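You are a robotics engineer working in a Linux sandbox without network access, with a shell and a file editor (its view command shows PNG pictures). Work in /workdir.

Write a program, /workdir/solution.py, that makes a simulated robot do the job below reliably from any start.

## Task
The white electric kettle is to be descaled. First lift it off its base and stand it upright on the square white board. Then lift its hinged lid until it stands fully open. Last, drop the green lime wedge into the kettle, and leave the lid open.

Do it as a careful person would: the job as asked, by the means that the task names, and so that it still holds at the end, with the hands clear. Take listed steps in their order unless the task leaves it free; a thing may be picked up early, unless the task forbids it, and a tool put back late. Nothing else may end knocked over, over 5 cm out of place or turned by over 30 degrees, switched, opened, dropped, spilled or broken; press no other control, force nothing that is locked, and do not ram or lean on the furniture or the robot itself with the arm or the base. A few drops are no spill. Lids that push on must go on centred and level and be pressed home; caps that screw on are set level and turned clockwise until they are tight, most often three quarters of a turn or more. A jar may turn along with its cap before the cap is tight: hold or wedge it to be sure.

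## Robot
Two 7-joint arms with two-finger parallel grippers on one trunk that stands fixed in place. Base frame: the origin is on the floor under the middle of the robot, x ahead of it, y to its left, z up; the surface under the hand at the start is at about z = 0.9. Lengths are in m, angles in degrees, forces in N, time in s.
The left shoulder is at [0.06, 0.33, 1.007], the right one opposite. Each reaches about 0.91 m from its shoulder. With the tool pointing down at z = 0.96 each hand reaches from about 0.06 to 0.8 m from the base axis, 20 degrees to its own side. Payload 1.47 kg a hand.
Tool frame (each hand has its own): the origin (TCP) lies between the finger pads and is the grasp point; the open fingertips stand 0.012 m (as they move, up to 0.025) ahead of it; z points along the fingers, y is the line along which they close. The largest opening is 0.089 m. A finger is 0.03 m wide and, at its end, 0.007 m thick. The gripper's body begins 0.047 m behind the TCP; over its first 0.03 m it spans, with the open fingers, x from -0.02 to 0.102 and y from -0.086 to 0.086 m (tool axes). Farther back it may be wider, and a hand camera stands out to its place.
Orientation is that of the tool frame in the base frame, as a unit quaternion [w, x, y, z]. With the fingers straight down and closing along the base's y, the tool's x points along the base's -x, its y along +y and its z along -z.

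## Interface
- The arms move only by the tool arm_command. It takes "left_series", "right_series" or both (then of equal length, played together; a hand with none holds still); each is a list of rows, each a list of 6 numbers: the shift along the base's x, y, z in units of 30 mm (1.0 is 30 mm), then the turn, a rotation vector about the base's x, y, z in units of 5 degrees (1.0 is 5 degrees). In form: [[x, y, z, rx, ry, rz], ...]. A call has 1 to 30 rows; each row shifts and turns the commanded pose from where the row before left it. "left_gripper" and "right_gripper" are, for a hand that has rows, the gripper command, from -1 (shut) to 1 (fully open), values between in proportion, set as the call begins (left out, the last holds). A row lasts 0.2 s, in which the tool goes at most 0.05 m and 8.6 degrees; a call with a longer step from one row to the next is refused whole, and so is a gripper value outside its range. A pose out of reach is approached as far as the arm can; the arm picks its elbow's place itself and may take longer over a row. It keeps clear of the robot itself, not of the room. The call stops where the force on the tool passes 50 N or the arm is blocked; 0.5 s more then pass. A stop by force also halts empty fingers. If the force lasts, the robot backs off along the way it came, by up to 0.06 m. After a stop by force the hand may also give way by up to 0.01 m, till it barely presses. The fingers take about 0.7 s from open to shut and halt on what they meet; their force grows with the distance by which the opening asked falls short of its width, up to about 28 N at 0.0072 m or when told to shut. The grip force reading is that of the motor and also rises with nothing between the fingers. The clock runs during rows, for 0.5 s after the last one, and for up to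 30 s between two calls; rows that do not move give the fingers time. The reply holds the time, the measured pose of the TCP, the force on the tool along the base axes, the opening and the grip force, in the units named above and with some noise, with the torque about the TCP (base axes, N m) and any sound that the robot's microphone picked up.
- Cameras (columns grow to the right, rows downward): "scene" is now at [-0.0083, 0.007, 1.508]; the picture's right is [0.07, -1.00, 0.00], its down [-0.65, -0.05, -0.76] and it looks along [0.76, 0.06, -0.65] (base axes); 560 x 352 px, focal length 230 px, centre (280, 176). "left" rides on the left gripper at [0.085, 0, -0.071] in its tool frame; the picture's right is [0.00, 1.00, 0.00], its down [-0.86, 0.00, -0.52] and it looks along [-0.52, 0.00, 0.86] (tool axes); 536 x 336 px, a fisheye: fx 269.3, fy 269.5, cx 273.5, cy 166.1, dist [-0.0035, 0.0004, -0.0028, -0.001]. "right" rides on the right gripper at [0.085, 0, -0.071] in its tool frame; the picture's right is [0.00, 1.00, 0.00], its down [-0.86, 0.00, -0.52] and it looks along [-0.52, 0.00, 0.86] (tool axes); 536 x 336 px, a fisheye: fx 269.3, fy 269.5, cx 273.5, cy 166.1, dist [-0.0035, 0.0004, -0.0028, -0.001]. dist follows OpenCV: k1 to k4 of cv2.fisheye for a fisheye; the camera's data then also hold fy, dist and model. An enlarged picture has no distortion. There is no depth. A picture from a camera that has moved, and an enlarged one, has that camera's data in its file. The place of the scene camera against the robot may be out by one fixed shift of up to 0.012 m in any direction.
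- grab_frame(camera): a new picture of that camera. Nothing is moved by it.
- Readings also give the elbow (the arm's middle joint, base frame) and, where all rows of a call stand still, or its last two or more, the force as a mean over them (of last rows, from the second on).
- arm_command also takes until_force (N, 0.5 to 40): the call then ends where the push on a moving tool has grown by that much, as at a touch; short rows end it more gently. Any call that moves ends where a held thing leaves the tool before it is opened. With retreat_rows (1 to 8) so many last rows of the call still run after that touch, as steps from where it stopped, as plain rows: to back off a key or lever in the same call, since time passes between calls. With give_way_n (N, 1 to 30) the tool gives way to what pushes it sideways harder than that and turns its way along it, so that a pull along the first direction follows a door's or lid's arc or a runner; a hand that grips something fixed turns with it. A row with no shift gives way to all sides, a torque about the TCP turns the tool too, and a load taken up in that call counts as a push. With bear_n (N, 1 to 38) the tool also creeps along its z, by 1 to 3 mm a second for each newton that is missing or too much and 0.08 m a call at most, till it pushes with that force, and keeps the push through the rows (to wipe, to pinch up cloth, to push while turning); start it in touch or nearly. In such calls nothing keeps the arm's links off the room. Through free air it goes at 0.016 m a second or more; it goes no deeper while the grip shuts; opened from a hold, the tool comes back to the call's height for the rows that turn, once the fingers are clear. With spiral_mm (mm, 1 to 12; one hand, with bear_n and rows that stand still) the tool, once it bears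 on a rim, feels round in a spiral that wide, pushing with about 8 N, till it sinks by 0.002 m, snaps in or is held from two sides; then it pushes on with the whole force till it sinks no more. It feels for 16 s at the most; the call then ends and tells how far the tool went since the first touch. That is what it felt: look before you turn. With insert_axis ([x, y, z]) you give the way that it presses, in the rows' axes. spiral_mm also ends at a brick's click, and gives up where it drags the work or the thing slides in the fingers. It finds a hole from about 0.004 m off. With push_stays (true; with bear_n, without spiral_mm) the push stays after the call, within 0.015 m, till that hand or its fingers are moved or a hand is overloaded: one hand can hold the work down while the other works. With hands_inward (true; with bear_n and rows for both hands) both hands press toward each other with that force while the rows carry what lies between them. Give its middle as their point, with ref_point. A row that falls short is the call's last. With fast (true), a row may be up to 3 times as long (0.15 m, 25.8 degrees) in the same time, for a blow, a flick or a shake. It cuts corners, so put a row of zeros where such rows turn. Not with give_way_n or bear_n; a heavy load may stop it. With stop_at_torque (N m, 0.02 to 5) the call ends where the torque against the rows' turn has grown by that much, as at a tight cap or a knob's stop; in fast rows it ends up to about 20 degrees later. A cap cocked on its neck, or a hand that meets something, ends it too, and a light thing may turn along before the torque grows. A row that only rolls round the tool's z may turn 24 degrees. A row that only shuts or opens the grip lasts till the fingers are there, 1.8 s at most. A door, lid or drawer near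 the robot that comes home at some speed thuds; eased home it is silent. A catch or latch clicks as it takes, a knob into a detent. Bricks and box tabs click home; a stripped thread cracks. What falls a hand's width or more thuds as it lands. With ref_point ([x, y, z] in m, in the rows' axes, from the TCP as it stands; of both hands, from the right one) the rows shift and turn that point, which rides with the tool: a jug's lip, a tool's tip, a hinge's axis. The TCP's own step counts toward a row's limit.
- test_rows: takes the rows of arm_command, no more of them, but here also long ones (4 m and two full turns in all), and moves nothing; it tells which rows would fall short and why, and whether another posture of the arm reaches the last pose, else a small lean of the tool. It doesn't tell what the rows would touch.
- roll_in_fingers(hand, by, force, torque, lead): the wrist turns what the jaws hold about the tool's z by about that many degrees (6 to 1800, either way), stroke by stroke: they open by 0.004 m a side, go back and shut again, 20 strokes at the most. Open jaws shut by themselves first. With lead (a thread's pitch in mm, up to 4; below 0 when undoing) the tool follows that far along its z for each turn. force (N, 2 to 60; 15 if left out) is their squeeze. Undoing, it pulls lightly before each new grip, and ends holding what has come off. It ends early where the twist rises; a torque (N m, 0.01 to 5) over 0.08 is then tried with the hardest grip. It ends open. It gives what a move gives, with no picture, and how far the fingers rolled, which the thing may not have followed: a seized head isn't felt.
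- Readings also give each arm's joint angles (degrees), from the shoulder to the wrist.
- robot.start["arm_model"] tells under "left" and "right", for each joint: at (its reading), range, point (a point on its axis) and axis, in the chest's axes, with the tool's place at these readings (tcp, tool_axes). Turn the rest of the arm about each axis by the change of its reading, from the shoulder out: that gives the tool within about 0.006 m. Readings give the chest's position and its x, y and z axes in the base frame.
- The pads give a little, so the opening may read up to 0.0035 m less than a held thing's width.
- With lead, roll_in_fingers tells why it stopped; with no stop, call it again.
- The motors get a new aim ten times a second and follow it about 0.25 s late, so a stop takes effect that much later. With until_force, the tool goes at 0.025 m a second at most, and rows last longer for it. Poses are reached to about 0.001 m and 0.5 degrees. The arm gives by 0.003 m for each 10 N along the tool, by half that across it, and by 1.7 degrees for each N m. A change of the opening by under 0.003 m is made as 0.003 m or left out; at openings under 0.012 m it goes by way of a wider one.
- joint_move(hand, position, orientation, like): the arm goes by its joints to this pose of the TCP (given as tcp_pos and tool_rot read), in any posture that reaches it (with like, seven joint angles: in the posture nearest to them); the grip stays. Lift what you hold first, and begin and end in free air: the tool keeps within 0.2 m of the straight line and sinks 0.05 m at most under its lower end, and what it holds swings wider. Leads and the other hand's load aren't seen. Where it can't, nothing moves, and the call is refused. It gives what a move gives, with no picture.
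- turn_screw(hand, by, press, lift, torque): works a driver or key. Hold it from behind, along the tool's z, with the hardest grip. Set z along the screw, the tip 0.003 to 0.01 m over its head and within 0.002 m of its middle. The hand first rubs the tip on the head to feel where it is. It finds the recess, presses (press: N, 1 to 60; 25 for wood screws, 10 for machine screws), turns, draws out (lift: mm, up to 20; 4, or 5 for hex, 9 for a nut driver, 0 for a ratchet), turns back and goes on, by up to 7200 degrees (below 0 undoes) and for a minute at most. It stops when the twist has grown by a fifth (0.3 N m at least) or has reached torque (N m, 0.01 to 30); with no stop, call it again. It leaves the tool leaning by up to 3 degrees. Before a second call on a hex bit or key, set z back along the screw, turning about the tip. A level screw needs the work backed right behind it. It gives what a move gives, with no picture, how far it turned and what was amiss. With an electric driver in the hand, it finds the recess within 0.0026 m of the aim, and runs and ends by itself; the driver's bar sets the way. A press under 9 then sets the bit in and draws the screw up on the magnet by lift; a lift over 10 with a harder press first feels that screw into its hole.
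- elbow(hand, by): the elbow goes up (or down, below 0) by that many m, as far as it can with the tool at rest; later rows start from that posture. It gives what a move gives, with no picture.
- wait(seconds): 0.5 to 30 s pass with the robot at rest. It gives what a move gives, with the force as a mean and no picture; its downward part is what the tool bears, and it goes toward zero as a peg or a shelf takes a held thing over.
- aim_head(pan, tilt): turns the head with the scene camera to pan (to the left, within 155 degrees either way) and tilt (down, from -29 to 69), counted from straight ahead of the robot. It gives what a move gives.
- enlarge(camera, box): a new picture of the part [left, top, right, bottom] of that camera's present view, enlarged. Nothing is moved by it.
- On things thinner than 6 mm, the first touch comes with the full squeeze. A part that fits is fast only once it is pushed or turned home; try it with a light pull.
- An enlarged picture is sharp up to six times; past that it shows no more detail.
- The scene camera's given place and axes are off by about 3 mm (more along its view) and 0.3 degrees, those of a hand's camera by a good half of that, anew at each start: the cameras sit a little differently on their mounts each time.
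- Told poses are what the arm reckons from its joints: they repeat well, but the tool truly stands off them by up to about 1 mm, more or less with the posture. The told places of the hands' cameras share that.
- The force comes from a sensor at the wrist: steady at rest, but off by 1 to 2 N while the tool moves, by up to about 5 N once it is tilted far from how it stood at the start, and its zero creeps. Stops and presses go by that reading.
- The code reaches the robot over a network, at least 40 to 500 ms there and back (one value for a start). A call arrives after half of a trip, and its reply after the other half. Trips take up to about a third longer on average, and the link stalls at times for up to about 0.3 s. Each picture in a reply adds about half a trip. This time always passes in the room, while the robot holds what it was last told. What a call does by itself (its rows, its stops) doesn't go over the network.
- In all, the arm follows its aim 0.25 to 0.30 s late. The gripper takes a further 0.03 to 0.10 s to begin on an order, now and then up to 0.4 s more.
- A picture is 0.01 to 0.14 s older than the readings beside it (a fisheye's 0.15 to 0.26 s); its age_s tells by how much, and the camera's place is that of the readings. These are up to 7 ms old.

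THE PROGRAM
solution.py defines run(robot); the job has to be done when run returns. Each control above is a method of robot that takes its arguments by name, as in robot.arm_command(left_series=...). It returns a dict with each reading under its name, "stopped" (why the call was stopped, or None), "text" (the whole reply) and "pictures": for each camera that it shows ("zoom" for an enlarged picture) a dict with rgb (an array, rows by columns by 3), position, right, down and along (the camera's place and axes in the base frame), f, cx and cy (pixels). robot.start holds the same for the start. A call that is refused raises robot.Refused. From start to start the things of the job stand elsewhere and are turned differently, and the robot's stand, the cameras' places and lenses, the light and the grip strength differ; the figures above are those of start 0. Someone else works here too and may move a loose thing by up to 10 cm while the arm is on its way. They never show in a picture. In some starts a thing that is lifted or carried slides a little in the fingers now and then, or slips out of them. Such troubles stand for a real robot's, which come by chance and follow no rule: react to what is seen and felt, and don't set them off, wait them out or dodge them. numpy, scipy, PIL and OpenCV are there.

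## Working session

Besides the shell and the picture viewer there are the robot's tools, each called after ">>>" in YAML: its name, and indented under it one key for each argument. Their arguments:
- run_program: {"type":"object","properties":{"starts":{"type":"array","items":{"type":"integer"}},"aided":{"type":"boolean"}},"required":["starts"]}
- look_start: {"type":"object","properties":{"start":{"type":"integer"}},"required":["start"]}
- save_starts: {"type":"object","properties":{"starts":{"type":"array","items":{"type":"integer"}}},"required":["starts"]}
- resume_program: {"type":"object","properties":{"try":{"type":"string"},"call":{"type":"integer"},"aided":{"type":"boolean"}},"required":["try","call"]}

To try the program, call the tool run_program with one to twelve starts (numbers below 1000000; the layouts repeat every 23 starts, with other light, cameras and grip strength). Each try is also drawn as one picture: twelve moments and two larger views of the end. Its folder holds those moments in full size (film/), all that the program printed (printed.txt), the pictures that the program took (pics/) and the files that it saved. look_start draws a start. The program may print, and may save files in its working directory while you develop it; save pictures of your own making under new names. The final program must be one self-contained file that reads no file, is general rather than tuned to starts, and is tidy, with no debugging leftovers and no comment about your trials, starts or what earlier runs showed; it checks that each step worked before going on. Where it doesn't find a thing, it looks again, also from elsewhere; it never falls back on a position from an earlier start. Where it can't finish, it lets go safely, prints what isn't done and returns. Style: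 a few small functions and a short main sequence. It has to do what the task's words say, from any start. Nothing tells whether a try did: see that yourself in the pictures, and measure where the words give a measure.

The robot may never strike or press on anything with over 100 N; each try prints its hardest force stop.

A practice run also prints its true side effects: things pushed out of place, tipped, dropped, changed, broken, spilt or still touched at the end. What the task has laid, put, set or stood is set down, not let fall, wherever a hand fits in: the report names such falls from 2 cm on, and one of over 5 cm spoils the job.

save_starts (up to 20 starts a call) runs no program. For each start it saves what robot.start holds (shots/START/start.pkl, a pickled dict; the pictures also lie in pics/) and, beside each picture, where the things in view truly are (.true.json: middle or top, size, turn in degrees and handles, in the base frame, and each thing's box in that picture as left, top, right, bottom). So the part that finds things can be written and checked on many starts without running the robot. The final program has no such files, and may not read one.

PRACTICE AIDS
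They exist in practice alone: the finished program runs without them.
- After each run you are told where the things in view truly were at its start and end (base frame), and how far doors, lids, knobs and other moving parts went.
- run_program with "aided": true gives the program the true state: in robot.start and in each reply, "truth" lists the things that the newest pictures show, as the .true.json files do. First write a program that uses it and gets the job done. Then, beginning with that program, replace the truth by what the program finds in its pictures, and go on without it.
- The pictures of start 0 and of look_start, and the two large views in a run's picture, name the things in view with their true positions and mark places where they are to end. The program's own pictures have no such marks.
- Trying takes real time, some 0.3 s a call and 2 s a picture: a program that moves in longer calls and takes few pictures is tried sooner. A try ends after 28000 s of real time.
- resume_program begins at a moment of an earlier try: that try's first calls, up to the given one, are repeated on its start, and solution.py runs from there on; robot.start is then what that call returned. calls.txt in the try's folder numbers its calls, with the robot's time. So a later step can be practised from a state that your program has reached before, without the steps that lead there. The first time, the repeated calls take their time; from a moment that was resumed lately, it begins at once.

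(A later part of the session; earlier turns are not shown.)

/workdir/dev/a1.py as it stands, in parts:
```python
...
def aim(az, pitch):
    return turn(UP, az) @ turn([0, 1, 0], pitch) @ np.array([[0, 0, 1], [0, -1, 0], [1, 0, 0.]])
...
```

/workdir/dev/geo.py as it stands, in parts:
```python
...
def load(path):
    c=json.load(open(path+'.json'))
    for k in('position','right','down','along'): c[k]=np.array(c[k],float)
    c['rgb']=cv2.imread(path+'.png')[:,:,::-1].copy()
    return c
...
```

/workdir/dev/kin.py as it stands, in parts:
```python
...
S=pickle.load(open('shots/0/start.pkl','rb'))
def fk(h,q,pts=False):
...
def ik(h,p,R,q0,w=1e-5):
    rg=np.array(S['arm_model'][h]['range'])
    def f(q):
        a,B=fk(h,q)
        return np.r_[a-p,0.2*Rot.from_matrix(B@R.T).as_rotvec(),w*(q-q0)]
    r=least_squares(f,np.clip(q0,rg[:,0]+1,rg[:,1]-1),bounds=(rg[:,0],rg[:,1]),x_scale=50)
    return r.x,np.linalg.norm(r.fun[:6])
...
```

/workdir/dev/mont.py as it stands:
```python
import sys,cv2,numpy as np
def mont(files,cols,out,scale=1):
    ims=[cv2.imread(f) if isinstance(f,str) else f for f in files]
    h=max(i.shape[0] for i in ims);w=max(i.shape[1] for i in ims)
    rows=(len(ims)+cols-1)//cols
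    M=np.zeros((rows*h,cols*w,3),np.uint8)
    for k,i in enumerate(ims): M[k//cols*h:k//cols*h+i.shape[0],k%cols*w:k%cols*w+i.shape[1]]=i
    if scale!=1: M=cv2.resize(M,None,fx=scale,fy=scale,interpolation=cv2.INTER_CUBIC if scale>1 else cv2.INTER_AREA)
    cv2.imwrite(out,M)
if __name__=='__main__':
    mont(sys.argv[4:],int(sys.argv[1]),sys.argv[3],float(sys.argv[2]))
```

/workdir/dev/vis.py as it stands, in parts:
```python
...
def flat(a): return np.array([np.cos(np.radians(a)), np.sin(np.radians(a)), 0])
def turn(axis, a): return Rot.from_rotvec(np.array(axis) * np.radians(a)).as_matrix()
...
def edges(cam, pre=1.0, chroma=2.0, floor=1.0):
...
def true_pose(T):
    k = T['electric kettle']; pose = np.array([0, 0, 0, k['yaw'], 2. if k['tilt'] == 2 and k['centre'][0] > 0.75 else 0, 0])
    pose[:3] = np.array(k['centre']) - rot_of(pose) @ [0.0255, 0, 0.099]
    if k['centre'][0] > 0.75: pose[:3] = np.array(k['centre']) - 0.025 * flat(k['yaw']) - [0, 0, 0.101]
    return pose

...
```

View /workdir/dev/m1.png

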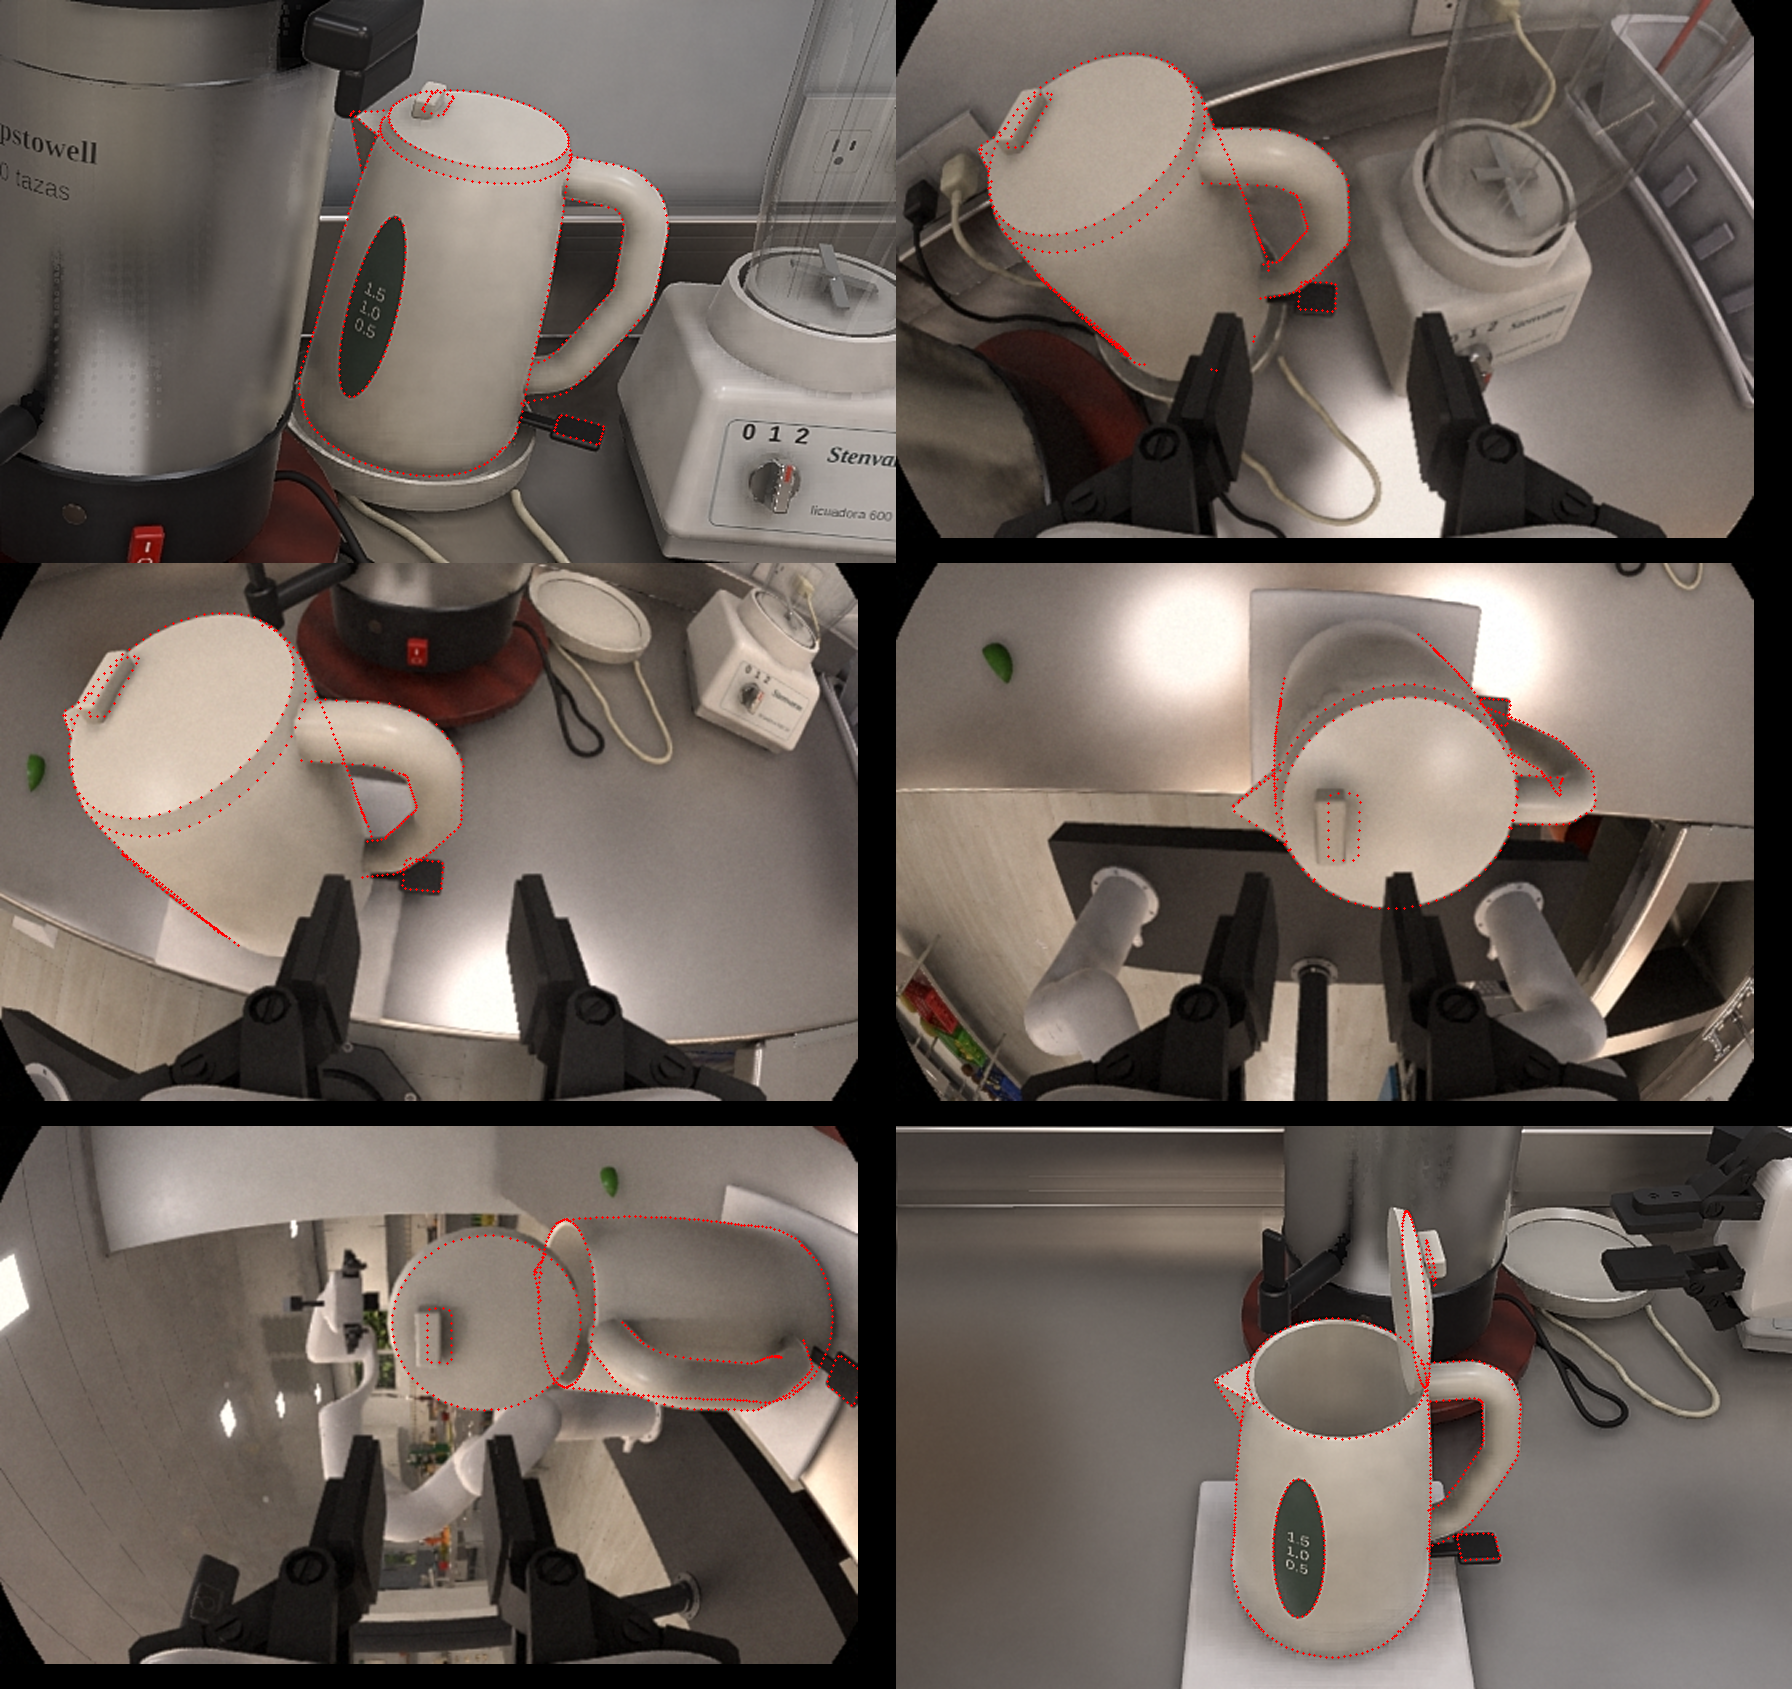

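```bash
cd /workdir; cat > dev/r1.py <<'E'
import sys; sys.path.insert(0,'dev')
from kin import *
print(np.array(S['arm_model']['left']['range']).T)
for lean in (0,10,20,30):
  for z in (0.925,0.97,1.02,1.08,1.15):
    out=[]
    for rel in (0,90,160):
        phi=-15; best=0;q=np.array([15,0,0,90,0,90,rel],float)
        for d in np.arange(0.55,0.92,0.01):
            p=np.array([0.06,0.33,z])+d*flat(phi); R=turn(flat(phi-90),lean)@aim(phi+rel,90)
            q,e=ik('left',p,R,q)
            if e<0.001: best=d;qb=q
            else: break
        out.append(round(best,2))
    print(lean,z,out,qb.round(0))
print('drop')
for P in ([0.43,-0.02,1.14],[0.405,-0.105,1.14],[0.43,-0.13,1.14],[0.48,-0.02,1.14],[0.45,-0.23,1.14],[0.43,0.08,1.14],[0.52,-0.2,1.2]):
    for az in (-60,-85):
        q,e=ik('left',np.array(P),aim(az,45),np.array([45,0,0,90,0,45,0.]))
        print(P,az,q.round(0),round(e,4),fk('left',q,True)[2][3])
E
python3 dev/r1.py; grep -h "w 0.0[12]" runs/008_start{3,4,7}/printed.txt | grep "^r" | cut -c1-170 | head -50
```

```text
[[-175. -116. -175.   -3. -175.  -95. -175.]
 [ 175.  118.  175.  181.  175.  178.  175.]]
r 19.0  [ 0.8148 -0.3946  1.056 ] F [ 0.6 -1.1 -1.6] T [-0.28, 0.25, 0.27] w 0.0229 25.8 q [-26  31  31  84 -73  32  70]  
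r 21.8  [ 0.8146 -0.395   1.0983] F [  0.3  -2.  -11.2] T [-0.76, 0.56, 0.18] w 0.0229 25.9 q [-27  30  35  80 -68  37  62]  
r 28.2  [ 0.4695 -0.3801  1.0961] F [  0.2  -2.2 -11.2] T [-0.72, 0.53, 0.24] w 0.0232 25.7 q [-16 -46  12 157 -32  20  43]  
r 33.0  [ 0.49   -0.1393  1.0773] F [ -0.7  -1.9 -11.6] T [-0.84, -0.17, 0.28] w 0.0229 26.4 q [ -2 -33  25 151 -29   8  42]  
r 36.0  [ 0.4896 -0.1384  1.0601] F [-1.9 -2.4 -7.8] T [-0.48, -0.17, 0.42] w 0.0229 26.3 q [ -5 -32  27 153 -30   4  44] stopped in row 10 (right hand): the force on the
r 50.3  [ 0.4802 -0.0051  1.1439] F [ 0.  -0.1 -0.1] T [-0.04, 0.04, -0.13] w 0.0119 25.5 q [20 15 22 70 -5 96 31]  
r 52.0  [ 0.4829 -0.015   1.163 ] F [ 0.1  0.7 -1.3] T [-0.01, 0.13, -0.02] w 0.0119 25.9 q [12  8 20 78 11 89 22]  
r 53.8  [ 0.4846 -0.0306  1.178 ] F [ 0.4  3.2 -0.6] T [0.03, -0.06, -0.02] w 0.0119 25.4 q [ 6  2 17 86 28 85 12]  
r 55.5  [ 0.4884 -0.049   1.1888] F [-0.4  2.1 -1.9] T [-0.03, -0.09, -0.13] w 0.0119 25.5 q [ 1 -1 12 93 45 85  1]  
r 57.1  [ 0.4916 -0.0701  1.1943] F [-0.2  1.9 -1.8] T [0.0, -0.1, -0.26] w 0.0119 26.0 q [ -2  -2   8 100  60  89  -9]  
r 58.8  [ 0.4953 -0.09    1.1945] F [-1.3  3.2 -1.7] T [0.24, -0.12, -0.31] w 0.0119 25.9 q [ -5   0   5 106  73  95 -18]  
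r 60.4  [ 0.4971 -0.1018  1.1924] F [-2.7  2.7  0.4] T [0.37, -0.08, -0.38] w 0.0119 25.9 q [ -6   2   4 109  79  99 -22]  
r 62.1  [ 0.4973 -0.1056  1.1909] F [-1.6  4.2  2.3] T [0.23, -0.04, -0.44] w 0.0119 25.7 q [ -7   3   3 110  81 101 -24]  
r 64.2  [ 0.4973 -0.1053  1.1909] F [-3.4  3.1 -2.4] T [0.32, 0.03, -0.42] w 0.0296 0.0 q [ -7   3   3 110  81 101 -24]  
r 66.2  [ 0.5154 -0.2041  1.1949] F [-3.3  2.9 -2.2] T [0.31, 0.02, -0.41] w 0.0296 0.1 q [-14   9  -3 101  77 114 -24]  
r 68.4  [ 0.4654 -0.3538  1.2152] F [-3.2  3.3 -2.1] T [0.29, 0.02, -0.38] w 0.0296 0.1 q [-27  14 -11  92  72 134 -25]  
r 18.4  [ 0.7649 -0.394   1.0568] F [-0.4  1.5 -0.7] T [-0.44, 0.19, 0.04] w 0.023 24.9 q [-50  30  59  97 -87  39  77]  
r 21.2  [ 0.7652 -0.3941  1.0971] F [  0.1   0.3 -12.1] T [-1.0, 0.41, -0.05] w 0.0227 25.4 q [-51  29  62  94 -82  42  70]  
r 26.8  [ 0.4195 -0.3807  1.0968] F [  0.2   0.  -12.1] T [-0.95, 0.4, 0.0] w 0.0237 24.9 q [-18 -61  15 164 -13  25  28]  
r 31.4  [ 0.4401 -0.1404  1.0769] F [  0.6   0.6 -12.3] T [-1.03, -0.18, -0.06] w 0.0237 25.2 q [  2 -46  29 158  -9  13  29]  
r 34.6  [ 0.4388 -0.1381  1.0541] F [-0.3  0.5 -8.1] T [-0.8, -0.19, 0.02] w 0.023 24.8 q [  0 -45  32 161  -8   8  32] stopped in row 12 (right hand): the force on the t
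r 48.9  [ 0.4322 -0.0037  1.1437] F [0.1 0.  0.7] T [-0.01, -0.02, 0.03] w 0.0122 25.0 q [ 6  7 39 81 -4 94 42]  
r 50.5  [ 0.4326 -0.0146  1.1621] F [ 0.5  1.1 -1. ] T [0.07, 0.01, -0.04] w 0.0122 24.9 q [-1 -4 33 91 15 84 29]  
r 52.2  [ 0.4335 -0.0296  1.1777] F [-0.2  0.9 -1.9] T [0.13, 0.04, 0.0] w 0.0122 24.8 q [ -3 -11  25 100  33  81  16]  
r 54.0  [ 0.4351 -0.049   1.1893] F [-0.7 -0.7 -4.2] T [0.03, 0.01, 0.02] w 0.0122 24.7 q [ -4 -16  17 108  50  81   4]  
r 55.7  [ 0.4362 -0.0697  1.1947] F [1.4 0.5 0. ] T [0.06, -0.19, -0.04] w 0.0122 25.1 q [ -4 -17  10 116  64  84  -7]  
r 57.3  [ 0.4364 -0.0915  1.1944] F [2.5 0.7 2.2] T [0.12, -0.12, -0.14] w 0.0122 24.9 q [ -4 -17   4 124  76  89 -17]  
r 59.0  [ 0.4375 -0.1025  1.192 ] F [-0.3 -0.1  4.7] T [0.12, -0.08, -0.27] w 0.0122 24.5 q [ -4 -15   1 127  82  94 -22]  
r 60.6  [ 0.4375 -0.1068  1.1907] F [1.1 1.7 3.2] T [0.01, -0.12, -0.02] w 0.0122 24.8 q [ -4 -14   0 128  84  96 -24]  
r 62.7  [ 0.4376 -0.107   1.1907] F [-0.1  0.1 -1.1] T [0.17, 0.01, -0.02] w 0.0294 0.1 q [ -4 -14   0 128  84  96 -24]  
r 64.7  [ 0.4437 -0.2069  1.194 ] F [-0.5  0.  -0.6] T [0.09, 0.0, -0.08] w 0.0294 0.0 q [-10  -9 -10 122  76 109 -26]  
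r 66.7  [ 0.3938 -0.357   1.2149] F [-0.1 -0.1 -1.1] T [0.16, 0.02, -0.03] w 0.0294 0.0 q [-20  -2 -24 110  66 132 -29]  
r 19.8  [ 0.7638 -0.3943  1.057 ] F [0.  1.  0.3] T [-0.41, 0.26, -0.01] w 0.0229 20.8 q [-51  30  60  98 -88  39  78]  
r 22.7  [ 0.7656 -0.3945  1.0974] F [  0.3   0.6 -11.5] T [-0.95, 0.38, -0.07] w 0.0274 20.9 q [-52  29  63  94 -82  43  70]  
r 28.4  [ 0.4207 -0.3807  1.0971] F [  0.1   0.7 -11.3] T [-0.93, 0.37, -0.07] w 0.0274 20.2 q [-18 -61  16 164 -12  25  27]  
r 33.8  [ 0.4385 -0.1387  1.0766] F [  0.3   0.4 -11. ] T [-0.96, -0.09, -0.03] w 0.0274 20.7 q [  1 -46  30 158  -7  13  29]  
r 37.0  [ 0.439  -0.1382  1.0572] F [ 0.2  1.1 -7.2] T [-0.76, -0.13, -0.01] w 0.0233 20.7 q [  0 -45  32 161  -7   9  31] stopped in row 11 (right hand): the force on th
r 51.2  [ 0.4333 -0.005   1.1447] F [0.8 1.2 0.3] T [0.0, 0.01, 0.07] w 0.0118 20.8 q [ 7  7 38 81 -4 93 39]  
r 52.9  [ 0.4345 -0.0157  1.1628] F [ 0.5  0.9 -0.1] T [0.05, -0.02, 0.02] w 0.0118 20.9 q [ 0 -3 33 90 15 85 27]  
r 54.5  [ 0.4358 -0.0313  1.1786] F [ 1.  -0.3 -2.8] T [0.12, 0.0, 0.04] w 0.0118 20.5 q [ -3 -10  25  99  33  82  14]  
r 56.2  [ 0.4376 -0.0501  1.1897] F [ 0.9 -0.7 -4.5] T [0.08, 0.13, 0.04] w 0.0118 20.6 q [ -4 -14  18 106  49  82   3]  
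r 57.9  [ 0.4392 -0.0704  1.1949] F [-0.4  0.  -3. ] T [0.09, -0.05, 0.04] w 0.0118 21.3 q [ -5 -15  11 114  63  86  -8]  
r 59.6  [ 0.441  -0.0925  1.1948] F [ 0.8  0.2 -0.2] T [0.05, 0.06, 0.06] w 0.0118 21.4 q [ -6 -14   5 121  75  92 -18]  
r 61.3  [ 0.4422 -0.1037  1.192 ] F [0.4 0.8 3. ] T [0.09, 0.12, 0.1] w 0.0118 20.4 q [ -6 -13   2 124  81  96 -23]  
r 63.0  [ 0.4427 -0.1088  1.1909] F [0.9 1.4 3.3] T [-0.06, -0.16, 0.03] w 0.0118 21.0 q [ -6 -12   1 126  83  98 -25]  
r 64.9  [ 0.4429 -0.1094  1.1901] F [ 0.7 -0.5 -0.3] T [0.04, 0.0, 0.1] w 0.0296 0.0 q [ -6 -12   1 126  83  98 -25]  
r 67.0  [ 0.4527 -0.2086  1.1949] F [ 1.  -0.4 -0.1] T [0.02, 0.0, 0.14] w 0.0296 0.1 q [-12  -6  -8 118  76 111 -26]  
r 69.4  [ 0.4021 -0.3588  1.2151] F [0.4 0.1 0.1] T [-0.02, 0.0, 0.06] w 0.0296 0.0 q [-23   1 -21 107  67 134 -29]  Traceback (most recent call last):
  File "/workdir/dev/r1.py", line 10, in <module>
    p=np.array([0.06,0.33,z])+d*flat(phi); R=turn(flat(phi-90),lean)@aim(phi+rel,90)
                                ^^^^
NameError: name 'flat' is not defined. Did you mean: 'float'?
```

```bash
cd /workdir; sed -i 's/^from kin import \*/from kin import *\nfrom vis import flat,turn/' dev/r1.py; python3 dev/r1.py
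```

```text
[[-175. -116. -175.   -3. -175.  -95. -175.]
 [ 175.  118.  175.  181.  175.  178.  175.]]
0 0.925 [np.float64(0.7), np.float64(0.7), np.float64(0.7)] [ 15.  59.  -0.  35.   0.  87. 160.]
0 0.97 [np.float64(0.69), np.float64(0.69), np.float64(0.69)] [ 15.  60.  -0.  24.   0.  96. 160.]
0 1.02 [np.float64(0.67), np.float64(0.67), np.float64(0.67)] [ 15.  54.  -0.  27.   0.  99. 160.]
0 1.08 [np.float64(0.64), np.float64(0.64), np.float64(0.64)] [ 15.  48.  -0.  27.   0. 105. 160.]
0 1.15 [np.float64(0.59), np.float64(0.59), np.float64(0.59)] [ 15.  36.  -0.  35.   0. 109. 160.]
10 0.925 [np.float64(0.75), np.float64(0.75), np.float64(0.75)] [ 15.  67.  -0.  23.   0.  80. 160.]
10 0.97 [np.float64(0.73), np.float64(0.73), np.float64(0.73)] [ 15.  53.  -0.  40.   0.  77. 160.]
10 1.02 [np.float64(0.72), np.float64(0.72), np.float64(0.72)] [ 15.  58.  -0.  23.   0.  89. 160.]
10 1.08 [np.float64(0.69), np.float64(0.69), np.float64(0.69)] [ 15.  48.  -0.  30.   0.  92. 160.]
10 1.15 [np.float64(0.65), np.float64(0.65), np.float64(0.65)] [ 15.  45.  -0.  23.   0. 102. 160.]
20 0.925 [np.float64(0.79), np.float64(0.79), np.float64(0.79)] [ 15.  63.  -0.  33.   0.  64. 160.]
20 0.97 [np.float64(0.78), np.float64(0.78), np.float64(0.78)] [ 15.  60.  -0.  32.   0.  68. 160.]
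20 1.02 [np.float64(0.76), np.float64(0.76), np.float64(0.76)] [ 15.  51.  -0.  39.   0.  70. 160.]
20 1.08 [np.float64(0.74), np.float64(0.74), np.float64(0.74)] [ 15.  50.  -0.  31.   0.  79. 160.]
20 1.15 [np.float64(0.7), np.float64(0.7), np.float64(0.7)] [ 15.  42.  -0.  33.   0.  85. 160.]
30 0.925 [np.float64(0.83), np.float64(0.83), np.float64(0.83)] [ 15.  68.  -0.  30.   0.  52. 160.]
30 0.97 [np.float64(0.82), np.float64(0.82), np.float64(0.82)] [ 15.  62.  -0.  34.   0.  55. 160.]
30 1.02 [np.float64(0.81), np.float64(0.81), np.float64(0.81)] [ 15.  62.  -0.  24.   0.  64. 160.]
30 1.08 [np.float64(0.79), np.float64(0.79), np.float64(0.79)] [ 15.  57.  -0.  23.   0.  69. 160.]
30 1.15 [np.float64(0.75), np.float64(0.75), np.float64(0.75)] [ 15.  44.  -0.  35.   0.  71. 160.]
drop
[0.43, -0.02, 1.14] -60 [ 56. -23. -14. 130.  16.  30. -30.] 0.0 [0.032 0.393 1.297]
[0.43, -0.02, 1.14] -85 [ 55. -16. -20. 119.  37.  52. -69.] 0.0 [0.055 0.369 1.302]
[0.405, -0.105, 1.14] -60 [ 54. -14.  -3. 123.  13.  27. -19.] 0.0 [0.05  0.348 1.304]
[0.405, -0.105, 1.14] -85 [ 53.  -9.  -9. 114.  39.  45. -62.] 0.0 [0.068 0.332 1.305]
[0.43, -0.13, 1.14] -60 [ 51.  -7.  -1. 117.  15.  27. -21.] 0.0 [0.07  0.319 1.304]
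[0.43, -0.13, 1.14] -85 [ 46.  -2.  -3. 107.  40.  46. -63.] 0.0 [0.09  0.303 1.302]
[0.48, -0.02, 1.14] -60 [ 52. -15. -15. 122.  24.  33. -40.] 0.0 [0.054 0.358 1.303]
[0.48, -0.02, 1.14] -85 [ 43.  -7. -15. 110.  43.  57. -75.] 0.0 [0.081 0.328 1.304]
[0.45, -0.23, 1.14] -60 [48. 10.  7. 96.  6. 29. -9.] 0.0 [0.125 0.248 1.286]
[0.45, -0.23, 1.14] -85 [ 37.  15.  14.  88.  31.  43. -51.] 0.0 [0.151 0.245 1.277]
[0.43, 0.08, 1.14] -60 [ 54. -37. -23. 137.  11.  37. -36.] 0.0 [-0.003  0.452  1.271]
[0.43, 0.08, 1.14] -85 [ 62. -30. -36. 125.  25.  56. -69.] 0.0 [0.037 0.44  1.283]
[0.52, -0.2, 1.2] -60 [ 42.  15.   6.  80.  11.  41. -18.] 0.0 [0.152 0.24  1.276]
[0.52, -0.2, 1.2] -85 [ 30.  24.  16.  66.  26.  59. -50.] 0.0 [0.195 0.236 1.255]
```

```bash
cd /workdir; cat > dev/p_vision.py <<'E'
"""Stand the kettle on the board, open its lid and drop the lime wedge into it.

A pose is [x, y, z, yaw, pitch, roll] in metres and degrees. The kettle's own frame has its origin under the
middle of its foot, x toward the handle and z up. Kettle and board are found by laying their outlines on the
edges in the pictures, the lime by its colour.
"""
import itertools

import cv2
import numpy as np
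from scipy.spatial.transform import Rotation

ACROSS, UP = np.array([0., 1., 0.]), np.array([0., 0., 1.])
CIRCLE = np.linspace(0, 360, 61)
COUNTER = 0.90
BOARD_HALF, BOARD_THICK = 0.095, 0.012
BODY_HEIGHTS, BODY_RADII = [0.04, 0.1, 0.145, 0.194], [0.067, 0.063, 0.059, 0.053]
HANDLE = np.array([[0.055, 0, 0.184], [0.085, 0, 0.185], [0.096, 0, 0.178], [0.1025, 0, 0.165],
                   [0.1076, 0, 0.122], [0.096, 0, 0.089], [0.0816, 0, 0.057], [0.068, 0, 0.047]])
HINGE = np.array([0.0485, 0, 0.2005])
RIM, LID_TOP, LID_RADIUS, LID_OPEN = 0.194, 0.201, 0.05, 85


# ---------------------------------------------------------------- geometry

def flat(azimuth):
    return np.array([np.cos(np.radians(azimuth)), np.sin(np.radians(azimuth)), 0])


def heading(vector):
    return np.degrees(np.arctan2(vector[1], vector[0]))


def turn(axis, angle):
    return Rotation.from_rotvec(np.asarray(axis) * angle, degrees=True).as_matrix()


def aim(azimuth, pitch):
    """Tool axes with the fingers pointing along azimuth and pitch degrees down, the camera on top."""
    return turn(UP, azimuth) @ turn(ACROSS, pitch) @ np.array([[0, 0, 1], [0, -1, 0], [1, 0, 0]])


def axes(pose):
    return Rotation.from_euler('ZYX', pose[..., 3:], degrees=True).as_matrix()


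def place(pose, points):
    return pose[:3] + np.asarray(points) @ axes(pose).T


def ring(radius, height, angles=CIRCLE):
    angles = np.radians(angles)
    return np.stack(np.broadcast_arrays(radius * np.cos(angles), radius * np.sin(angles), height), -1)


def rectangle(near, far, half, height):
    return np.array([[x, y, height] for x, y in ((near, -half), (far, -half), (far, half), (near, half), (near, -half))])


def segments(lines, length):
    """Cut polylines into short pieces: an array of [start, end] pairs."""
    pieces = []
    for line in lines:
        along = np.r_[0, np.cumsum(np.linalg.norm(np.diff(line, axis=0), axis=1))]
        marks = np.linspace(0, along[-1], int(along[-1] / length) + 2)
        points = np.stack([np.interp(marks, along, column) for column in line.T], 1)
        pieces.append(np.stack([points[:-1], points[1:]], 1))
    return np.concatenate(pieces)


# ---------------------------------------------------------------- outlines, seen from an eye in the thing's frame

def body_radius(height):
    return np.interp(height, BODY_HEIGHTS, BODY_RADII)


def with_lid(points, angle):
    return HINGE + (points - HINGE) @ turn(ACROSS, angle).T


def lid_lines(angle):
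    return [with_lid(line, angle) for line in (ring(LID_RADIUS, LID_TOP), rectangle(-0.0345, -0.023, 0.015, 0.2125))]


def kettle_outline(eye, lid=0):
    height = np.linspace(0.008, RIM, 30)
    radius = body_radius(height)
    graze = (radius - np.gradient(radius, height) * (height - eye[2])) / np.hypot(*eye[:2])
    seen = np.abs(graze) < 1
    lines = [ring(radius[seen], height[seen], heading(eye) + sign * np.degrees(np.arccos(graze[seen])))
             for sign in (1, -1) if seen.sum() > 1]
    side = np.cross(np.gradient(HANDLE, axis=0), HANDLE - eye)
    side *= 0.0115 / np.linalg.norm(side, axis=1, keepdims=True)
    level = 0.1023 + 0.06 * np.cos(np.radians(CIRCLE))
    gauge = ring(body_radius(level) + 0.001, level, -115 + 15 * np.sin(np.radians(CIRCLE)))
    spout = np.array([[-0.049, 0.02, 0.191], [-0.0727, 0, 0.193], [-0.049, -0.02, 0.191]])
    switch = rectangle(0.0905, 0.1175, 0.011, 0.0255)
    lines += [ring(0.0655, 0.004), ring(radius[-1], RIM), HANDLE + side, HANDLE - side, gauge, spout, switch]
    pieces = segments(lines + lid_lines(lid), 0.005)
    middle = pieces.mean(1)[:, None]
    sight = middle + np.linspace(0.004, 0.2, 25)[:, None] * (eye - middle) / np.linalg.norm(eye - middle, axis=2)[..., None]
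    x, y, z = np.moveaxis(sight, -1, 0)
    hidden = (np.hypot(x, y) < body_radius(z) - 0.002) & (z > 0) & (z < (RIM if lid else LID_TOP) - 0.001)
    return pieces[~hidden.any(1)]


def board_outline(eye):
    return segments([rectangle(-BOARD_HALF, BOARD_HALF, BOARD_HALF, 0)], 0.008)


# ---------------------------------------------------------------- seeing

class View:
    """A picture with its camera. Places in the picture are complex numbers, column + i * row."""

    def __init__(self, picture):
        self.picture, self.rgb, self.eye = picture, np.asarray(picture['rgb'], np.uint8), np.array(picture['position'])
        self.axes = np.array([picture['right'], picture['down'], picture['along']])
        self.lens = [*picture['dist'][::-1], 1] if picture.get('model') == 'fisheye' else None
        self.focal, self.centre = picture['f'], picture['cx'] + 1j * picture['cy']
        self.edges, self.softened = self.find_edges(), {}

    def project(self, points):
        x, y, z = np.moveaxis((points - self.eye) @ self.axes.T, -1, 0)
        if self.lens is None:
            return self.centre + self.focal * (x + 1j * y) / np.maximum(z, 1e-3)
        off = np.hypot(x, y) + 1e-9
        angle = np.arctan2(off, z)
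        return self.centre + self.focal * (x + 1j * y) / off * angle * np.polyval(self.lens, np.minimum(angle, 1.3) ** 2)

    def on_plane(self, pixels, height):
        """Where the rays through these pixels meet the level plane at that height."""
        spot = (pixels - self.centre) / self.focal
        if self.lens is not None:
            off = np.abs(spot) + 1e-9
            spot = spot / off * np.tan(off / np.polyval(self.lens, off ** 2))
        rays = np.stack([spot.real, spot.imag, np.ones(spot.shape)], -1) @ self.axes
        return self.eye + rays * (height - self.eye[2]) / np.minimum(rays[..., 2:], -1e-6)

    def find_edges(self):
        """Thin edges, each as its direction's angle doubled, scaled by how well it stands out from the grain."""
        lab = cv2.cvtColor(self.rgb.astype(np.float32) / 255, cv2.COLOR_RGB2Lab) * np.float32([1, 2, 2])
        lab = cv2.GaussianBlur(lab, (0, 0), 1)
        slope = np.sqrt(((cv2.Sobel(lab, -1, 1, 0) + 1j * cv2.Sobel(lab, -1, 0, 1)) ** 2).sum(2))
        thin = cv2.Canny(np.int16(30 * slope.real), np.int16(30 * slope.imag), 1, 1, L2gradient=True) > 0
        grain = 3.5 * np.percentile(np.abs(slope), 30) + 0.1
        return -slope ** 2 * thin / (np.abs(slope) ** 2 + grain ** 2)

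    def match(self, pieces, poses, tolerance):
        """For each pose, how well (0 to 1) the outline lies on edges, within about tolerance (m)."""
        blur = round(max(1, tolerance * self.focal / np.linalg.norm(poses[0, :3] - self.eye)) * 2) / 2
        if blur not in self.softened:
            field = 2.5 * blur * cv2.GaussianBlur(np.dstack([self.edges.real, self.edges.imag]), (0, 0), blur)
            self.softened[blur] = np.float32(field / np.maximum(1, np.linalg.norm(field, axis=2, keepdims=True)))
        ends = self.project(poses[:, None, :3] + pieces.reshape(-1, 3) @ axes(poses).transpose(0, 2, 1))
        middle, way = (ends[:, 1::2] + ends[:, ::2]) / 2, ends[:, 1::2] - ends[:, ::2] + 1e-9
        edge = cv2.remap(self.softened[blur], np.float32(middle.real), np.float32(middle.imag), cv2.INTER_LINEAR)
        return ((edge[..., 0] + 1j * edge[..., 1]) * np.conj(way) / way).real.mean(1)

    def outline(self, shape, pose):
        return shape((self.eye - pose[:3]) @ axes(pose))


def fit(views, shape, pose, spread):
    """The pose within about spread of the given one that suits the views best, and its match."""
    rng = np.random.default_rng(0)
    start, spread = np.array(pose, float), np.array(spread, float)
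    pose, step = start, spread
    for tolerance in np.geomspace(spread[0] / 2, 0.0004, 14):
        tries = pose + step * rng.standard_normal((200, 6))
        tries[0] = pose
        score = np.mean([view.match(view.outline(shape, pose), tries, tolerance) for view in views], 0)
        best = np.argsort(0.002 * (((tries - start) / (spread + 1e-9)) ** 2).sum(1) - score)[:16]
        pose, step = tries[best].mean(0), 0.4 * step + 0.6 * tries[best].std(0)
    return pose, score[best].mean()


def search(view, shape, height, yaws):
    """Try the shape all over the counter; the likeliest poses, best first."""
    shifts = np.array([[x, y, 0, 0, 0, 0] for x, y in itertools.product(np.arange(-3, 4) / 70, repeat=2)])
    found = []
    for x, y, yaw in itertools.product(np.arange(0.38, 0.9, 0.1), np.arange(-0.7, 0.71, 0.1), yaws):
        poses = shifts + [x, y, height, yaw, 0, 0]
        score = view.match(view.outline(shape, poses.mean(0)), poses, 0.006)
        found.append((score.max(), poses[score.argmax()]))
    found.sort(key=lambda item: -item[0])
    fits = [fit([view], shape, pose, [0.008, 0.008, 0, yaws[1] / 2, 0, 0]) for _, pose in found[:6]]
    return sorted(fits, key=lambda item: -item[1])


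def lid_angle(view, kettle):
    angles = np.arange(0, 96, 2)
    return angles[np.argmax([view.match(segments(lid_lines(angle), 0.004), kettle[None], 0.001) for angle in angles])]


def green_things(view, height):
    """Lime-coloured patches of a wedge's size: (middle, direction of the long side, area), as lying at that height."""
    hue, saturation, value = cv2.split(cv2.cvtColor(cv2.GaussianBlur(view.rgb, (3, 3), 0), cv2.COLOR_RGB2HSV))
    green = (hue > 27) & (hue < 75) & (saturation > 80) & (value > 18)
    count, labels = cv2.connectedComponents(cv2.morphologyEx(np.uint8(green), cv2.MORPH_CLOSE, np.ones((3, 3))))
    found = []
    for label in range(1, count):
        rows, columns = np.nonzero(labels == label)
        if len(rows) < 12 or np.mean(hue[rows, columns] > 34) < 0.3:
            continue
        points = view.on_plane(columns + 1j * rows, height)
        variance, ways = np.linalg.eigh(np.cov(points[:, :2].T))
        if 0.006 ** 2 < variance[1] < 0.022 ** 2 and variance[0] > 0.003 ** 2:
            found.append((points.mean(0), heading(ways[:, 1]), 4 * np.pi * np.sqrt(variance.prod())))
    return found
E
cat > dev/t3.py <<'E'
import pickle,sys,glob,time; sys.path.insert(0,'dev')
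from p_vision import *
from vis import true_pose
np.set_printoptions(precision=1,suppress=True,linewidth=200)
M=np.array([1e3,1e3,1e3,1,1,1])
for f in sorted(glob.glob('runs/00[78]*/data.pkl')):
    D=pickle.load(open(f,'rb')); d={}
    for t,c,T in D: d.setdefault(t,(View(c),T))
    v,T=d['wide']; t0=time.time()
    k=search(v,kettle_outline,0.914,range(0,360,30)); t1=time.time()
    b=search(v,board_outline,0.912,range(0,90,10))
    tp=true_pose(T); B=np.array(T['pineapple board']['centre'])
    print(f,round(t1-t0,1),round(time.time()-t1,1))
    print('  K',[(round(s,2),tuple(np.round((p-tp)[[0,1,3]]*[1e3,1e3,1]).astype(int).tolist())) for p,s in k])
    print('  B',[(round(s,2),tuple(np.round((p[:2]-B[:2])*1e3).astype(int).tolist())) for p,s in b])
    print('  L',[((p-T['lime wedge']['centre'])*1e3,round(a*1e6)) for p,y,a in green_things(v,0.91)])
E
python3 dev/t3.py | sed 's/np.float64//g'
```

```text
runs/007_start1/data.pkl 3.2 0.5
  K [((0.46), (19, -13, 355)), ((0.46), (19, -13, 355)), ((0.46), (18, -12, 356)), ((0.41), (25, -15, 121)), ((0.41), (22, -14, 121)), ((0.35), (20, -12, 258))]
  B [((0.8), (-1, -1)), ((0.8), (-1, -1)), ((0.8), (-1, -1)), ((0.8), (-1, -1)), ((0.8), (-1, -1)), ((0.45), (-1, 189))]
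  L [(array([-4.6, -0.2, -1. ]), 927)]
runs/008_start2/data.pkl 3.1 0.5
  K [((0.44), (12, -6, 357)), ((0.44), (12, -6, 357)), ((0.33), (16, -7, 128)), ((0.33), (14, -5, 259)), ((0.32), (13, -5, 245)), ((0.31), (14, -5, 304))]
  B [((0.84), (-4, 2)), ((0.84), (-4, 2)), ((0.84), (-4, 2)), ((0.84), (-4, 2)), ((0.44), (-4, -187)), ((0.41), (-6, 192))]
  L [(array([-5.8,  5.6, -1. ]), 1535)]
runs/008_start3/data.pkl 2.9 0.5
  K [((0.47), (22, -16, 357)), ((0.47), (22, -16, 357)), ((0.4), (25, -16, 123)), ((0.37), (22, -15, 259)), ((0.37), (22, -15, 259)), ((0.35), (23, -16, 143))]
  B [((0.83), (3, -4)), ((0.83), (3, -4)), ((0.83), (4, -4)), ((0.43), (1, -193)), ((0.43), (3, 186)), ((0.38), (261, -312))]
  L []
runs/008_start4/data.pkl 2.9 0.5
  K [((0.49), (16, 3, 358)), ((0.49), (16, 3, 358)), ((0.4), (22, 1, 123)), ((0.38), (17, 4, 260)), ((0.37), (17, 4, 237)), ((0.37), (16, 4, 237))]
  B [((0.86), (5, 9)), ((0.86), (5, 9)), ((0.86), (5, 9)), ((0.86), (5, 9)), ((0.86), (5, 9)), ((0.39), (263, -297))]
  L [(array([-0.9,  8.1, -1. ]), 1165)]
runs/008_start6/data.pkl 3.0 0.5
  K [((0.47), (13, -6, 358)), ((0.46), (12, -6, 358)), ((0.46), (12, -6, 358)), ((0.38), (15, -7, 121)), ((0.35), (12, -4, 245)), ((0.35), (13, -5, 245))]
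  B [((0.75), (-1, -1)), ((0.75), (-1, -1)), ((0.41), (13, 188)), ((0.4), (24, -190)), ((0.38), (283, -303)), ((0.33), (359, -498))]
  L [(array([-2. , -1.9, -1. ]), 1061)]
runs/008_start7/data.pkl 2.9 0.5
  K [((0.46), (11, -9, 359)), ((0.46), (11, -9, 359)), ((0.35), (11, -8, 260)), ((0.35), (11, -8, 260)), ((0.35), (13, -10, 122)), ((0.32), (14, -10, 304))]
  B [((0.78), (2, -6)), ((0.78), (2, -6)), ((0.78), (2, -6)), ((0.78), (2, -6)), ((0.78), (2, -6)), ((0.78), (2, -6))]
  L [(array([-5.1, -6.7, -1. ]), 796)]
runs/008_start9/data.pkl 3.1 0.5
  K [((0.45), (21, -15, 356)), ((0.45), (20, -15, 356)), ((0.45), (20, -15, 356)), ((0.41), (28, -17, 126)), ((0.41), (25, -16, 127)), ((0.37), (22, -14, 244))]
  B [((0.71), (-4, -2)), ((0.71), (-3, -2)), ((0.37), (17, 190)), ((0.33), (289, -225)), ((0.31), (92, 5)), ((0.29), (309, -274))]
  L [(array([-7.5, -1.7, -1. ]), 878), (array([-107.8, -580.8,   -1. ]), 1196)]
```

```bash
cd /workdir; cat > dev/t4.py <<'E'
import pickle,sys,glob,json; sys.path.insert(0,'dev')
from p_vision import *
from mont import mont
ims=[]
def green(rgb):
    l=np.log(cv2.GaussianBlur(rgb.astype(np.float32),(3,3),0)+8); l-=np.median(l-l[...,1:2],(0,1))
    return l[...,1]-(l[...,0]+l[...,2])/2, l[...,1]-l[...,0]
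def crop(v,P,h):
    w=v.project(np.array(P)); u,r=int(w.real),int(w.imag)
    if not(h<u<v.rgb.shape[1]-h and h<r<v.rgb.shape[0]-h): return
    g,gr=green(v.rgb)
    a=v.rgb[r-h:r+h,u-h:u+h,::-1]; G=g[r-h:r+h,u-h:u+h]; GR=gr[r-h:r+h,u-h:u+h]
    b=np.zeros_like(a); b[G>0.15]=(90,90,90); b[G>0.25]=(160,160,160); b[G>0.35]=(255,255,255); b[(G>0.25)&(GR>0.1)]=(0,255,0)
    ims.append(cv2.resize(np.hstack([a,b]),(200,100),interpolation=cv2.INTER_NEAREST))
for s in range(40):
    S=pickle.load(open(f'shots/{s}/start.pkl','rb')); T={t['name']:t for t in json.load(open(f'shots/{s}/pics/000_scene.true.json'))['things']}
    if 'lime wedge' in T: crop(View(S['pictures']['scene']),T['lime wedge']['centre'],16)
for f in sorted(glob.glob('runs/00[78]*/data.pkl')):
    for t,c,T in pickle.load(open(f,'rb')):
        if t in('limefar','limenear'): crop(View(c),T['lime wedge']['centre'],40 if t=='limefar' else 60)
        if t in('wide3',): crop(View(c),T['electric kettle']['centre'],40)
mont(ims,8,'dev/m1.png')
E
python3 dev/t4.py
```

```text
(no output)
```

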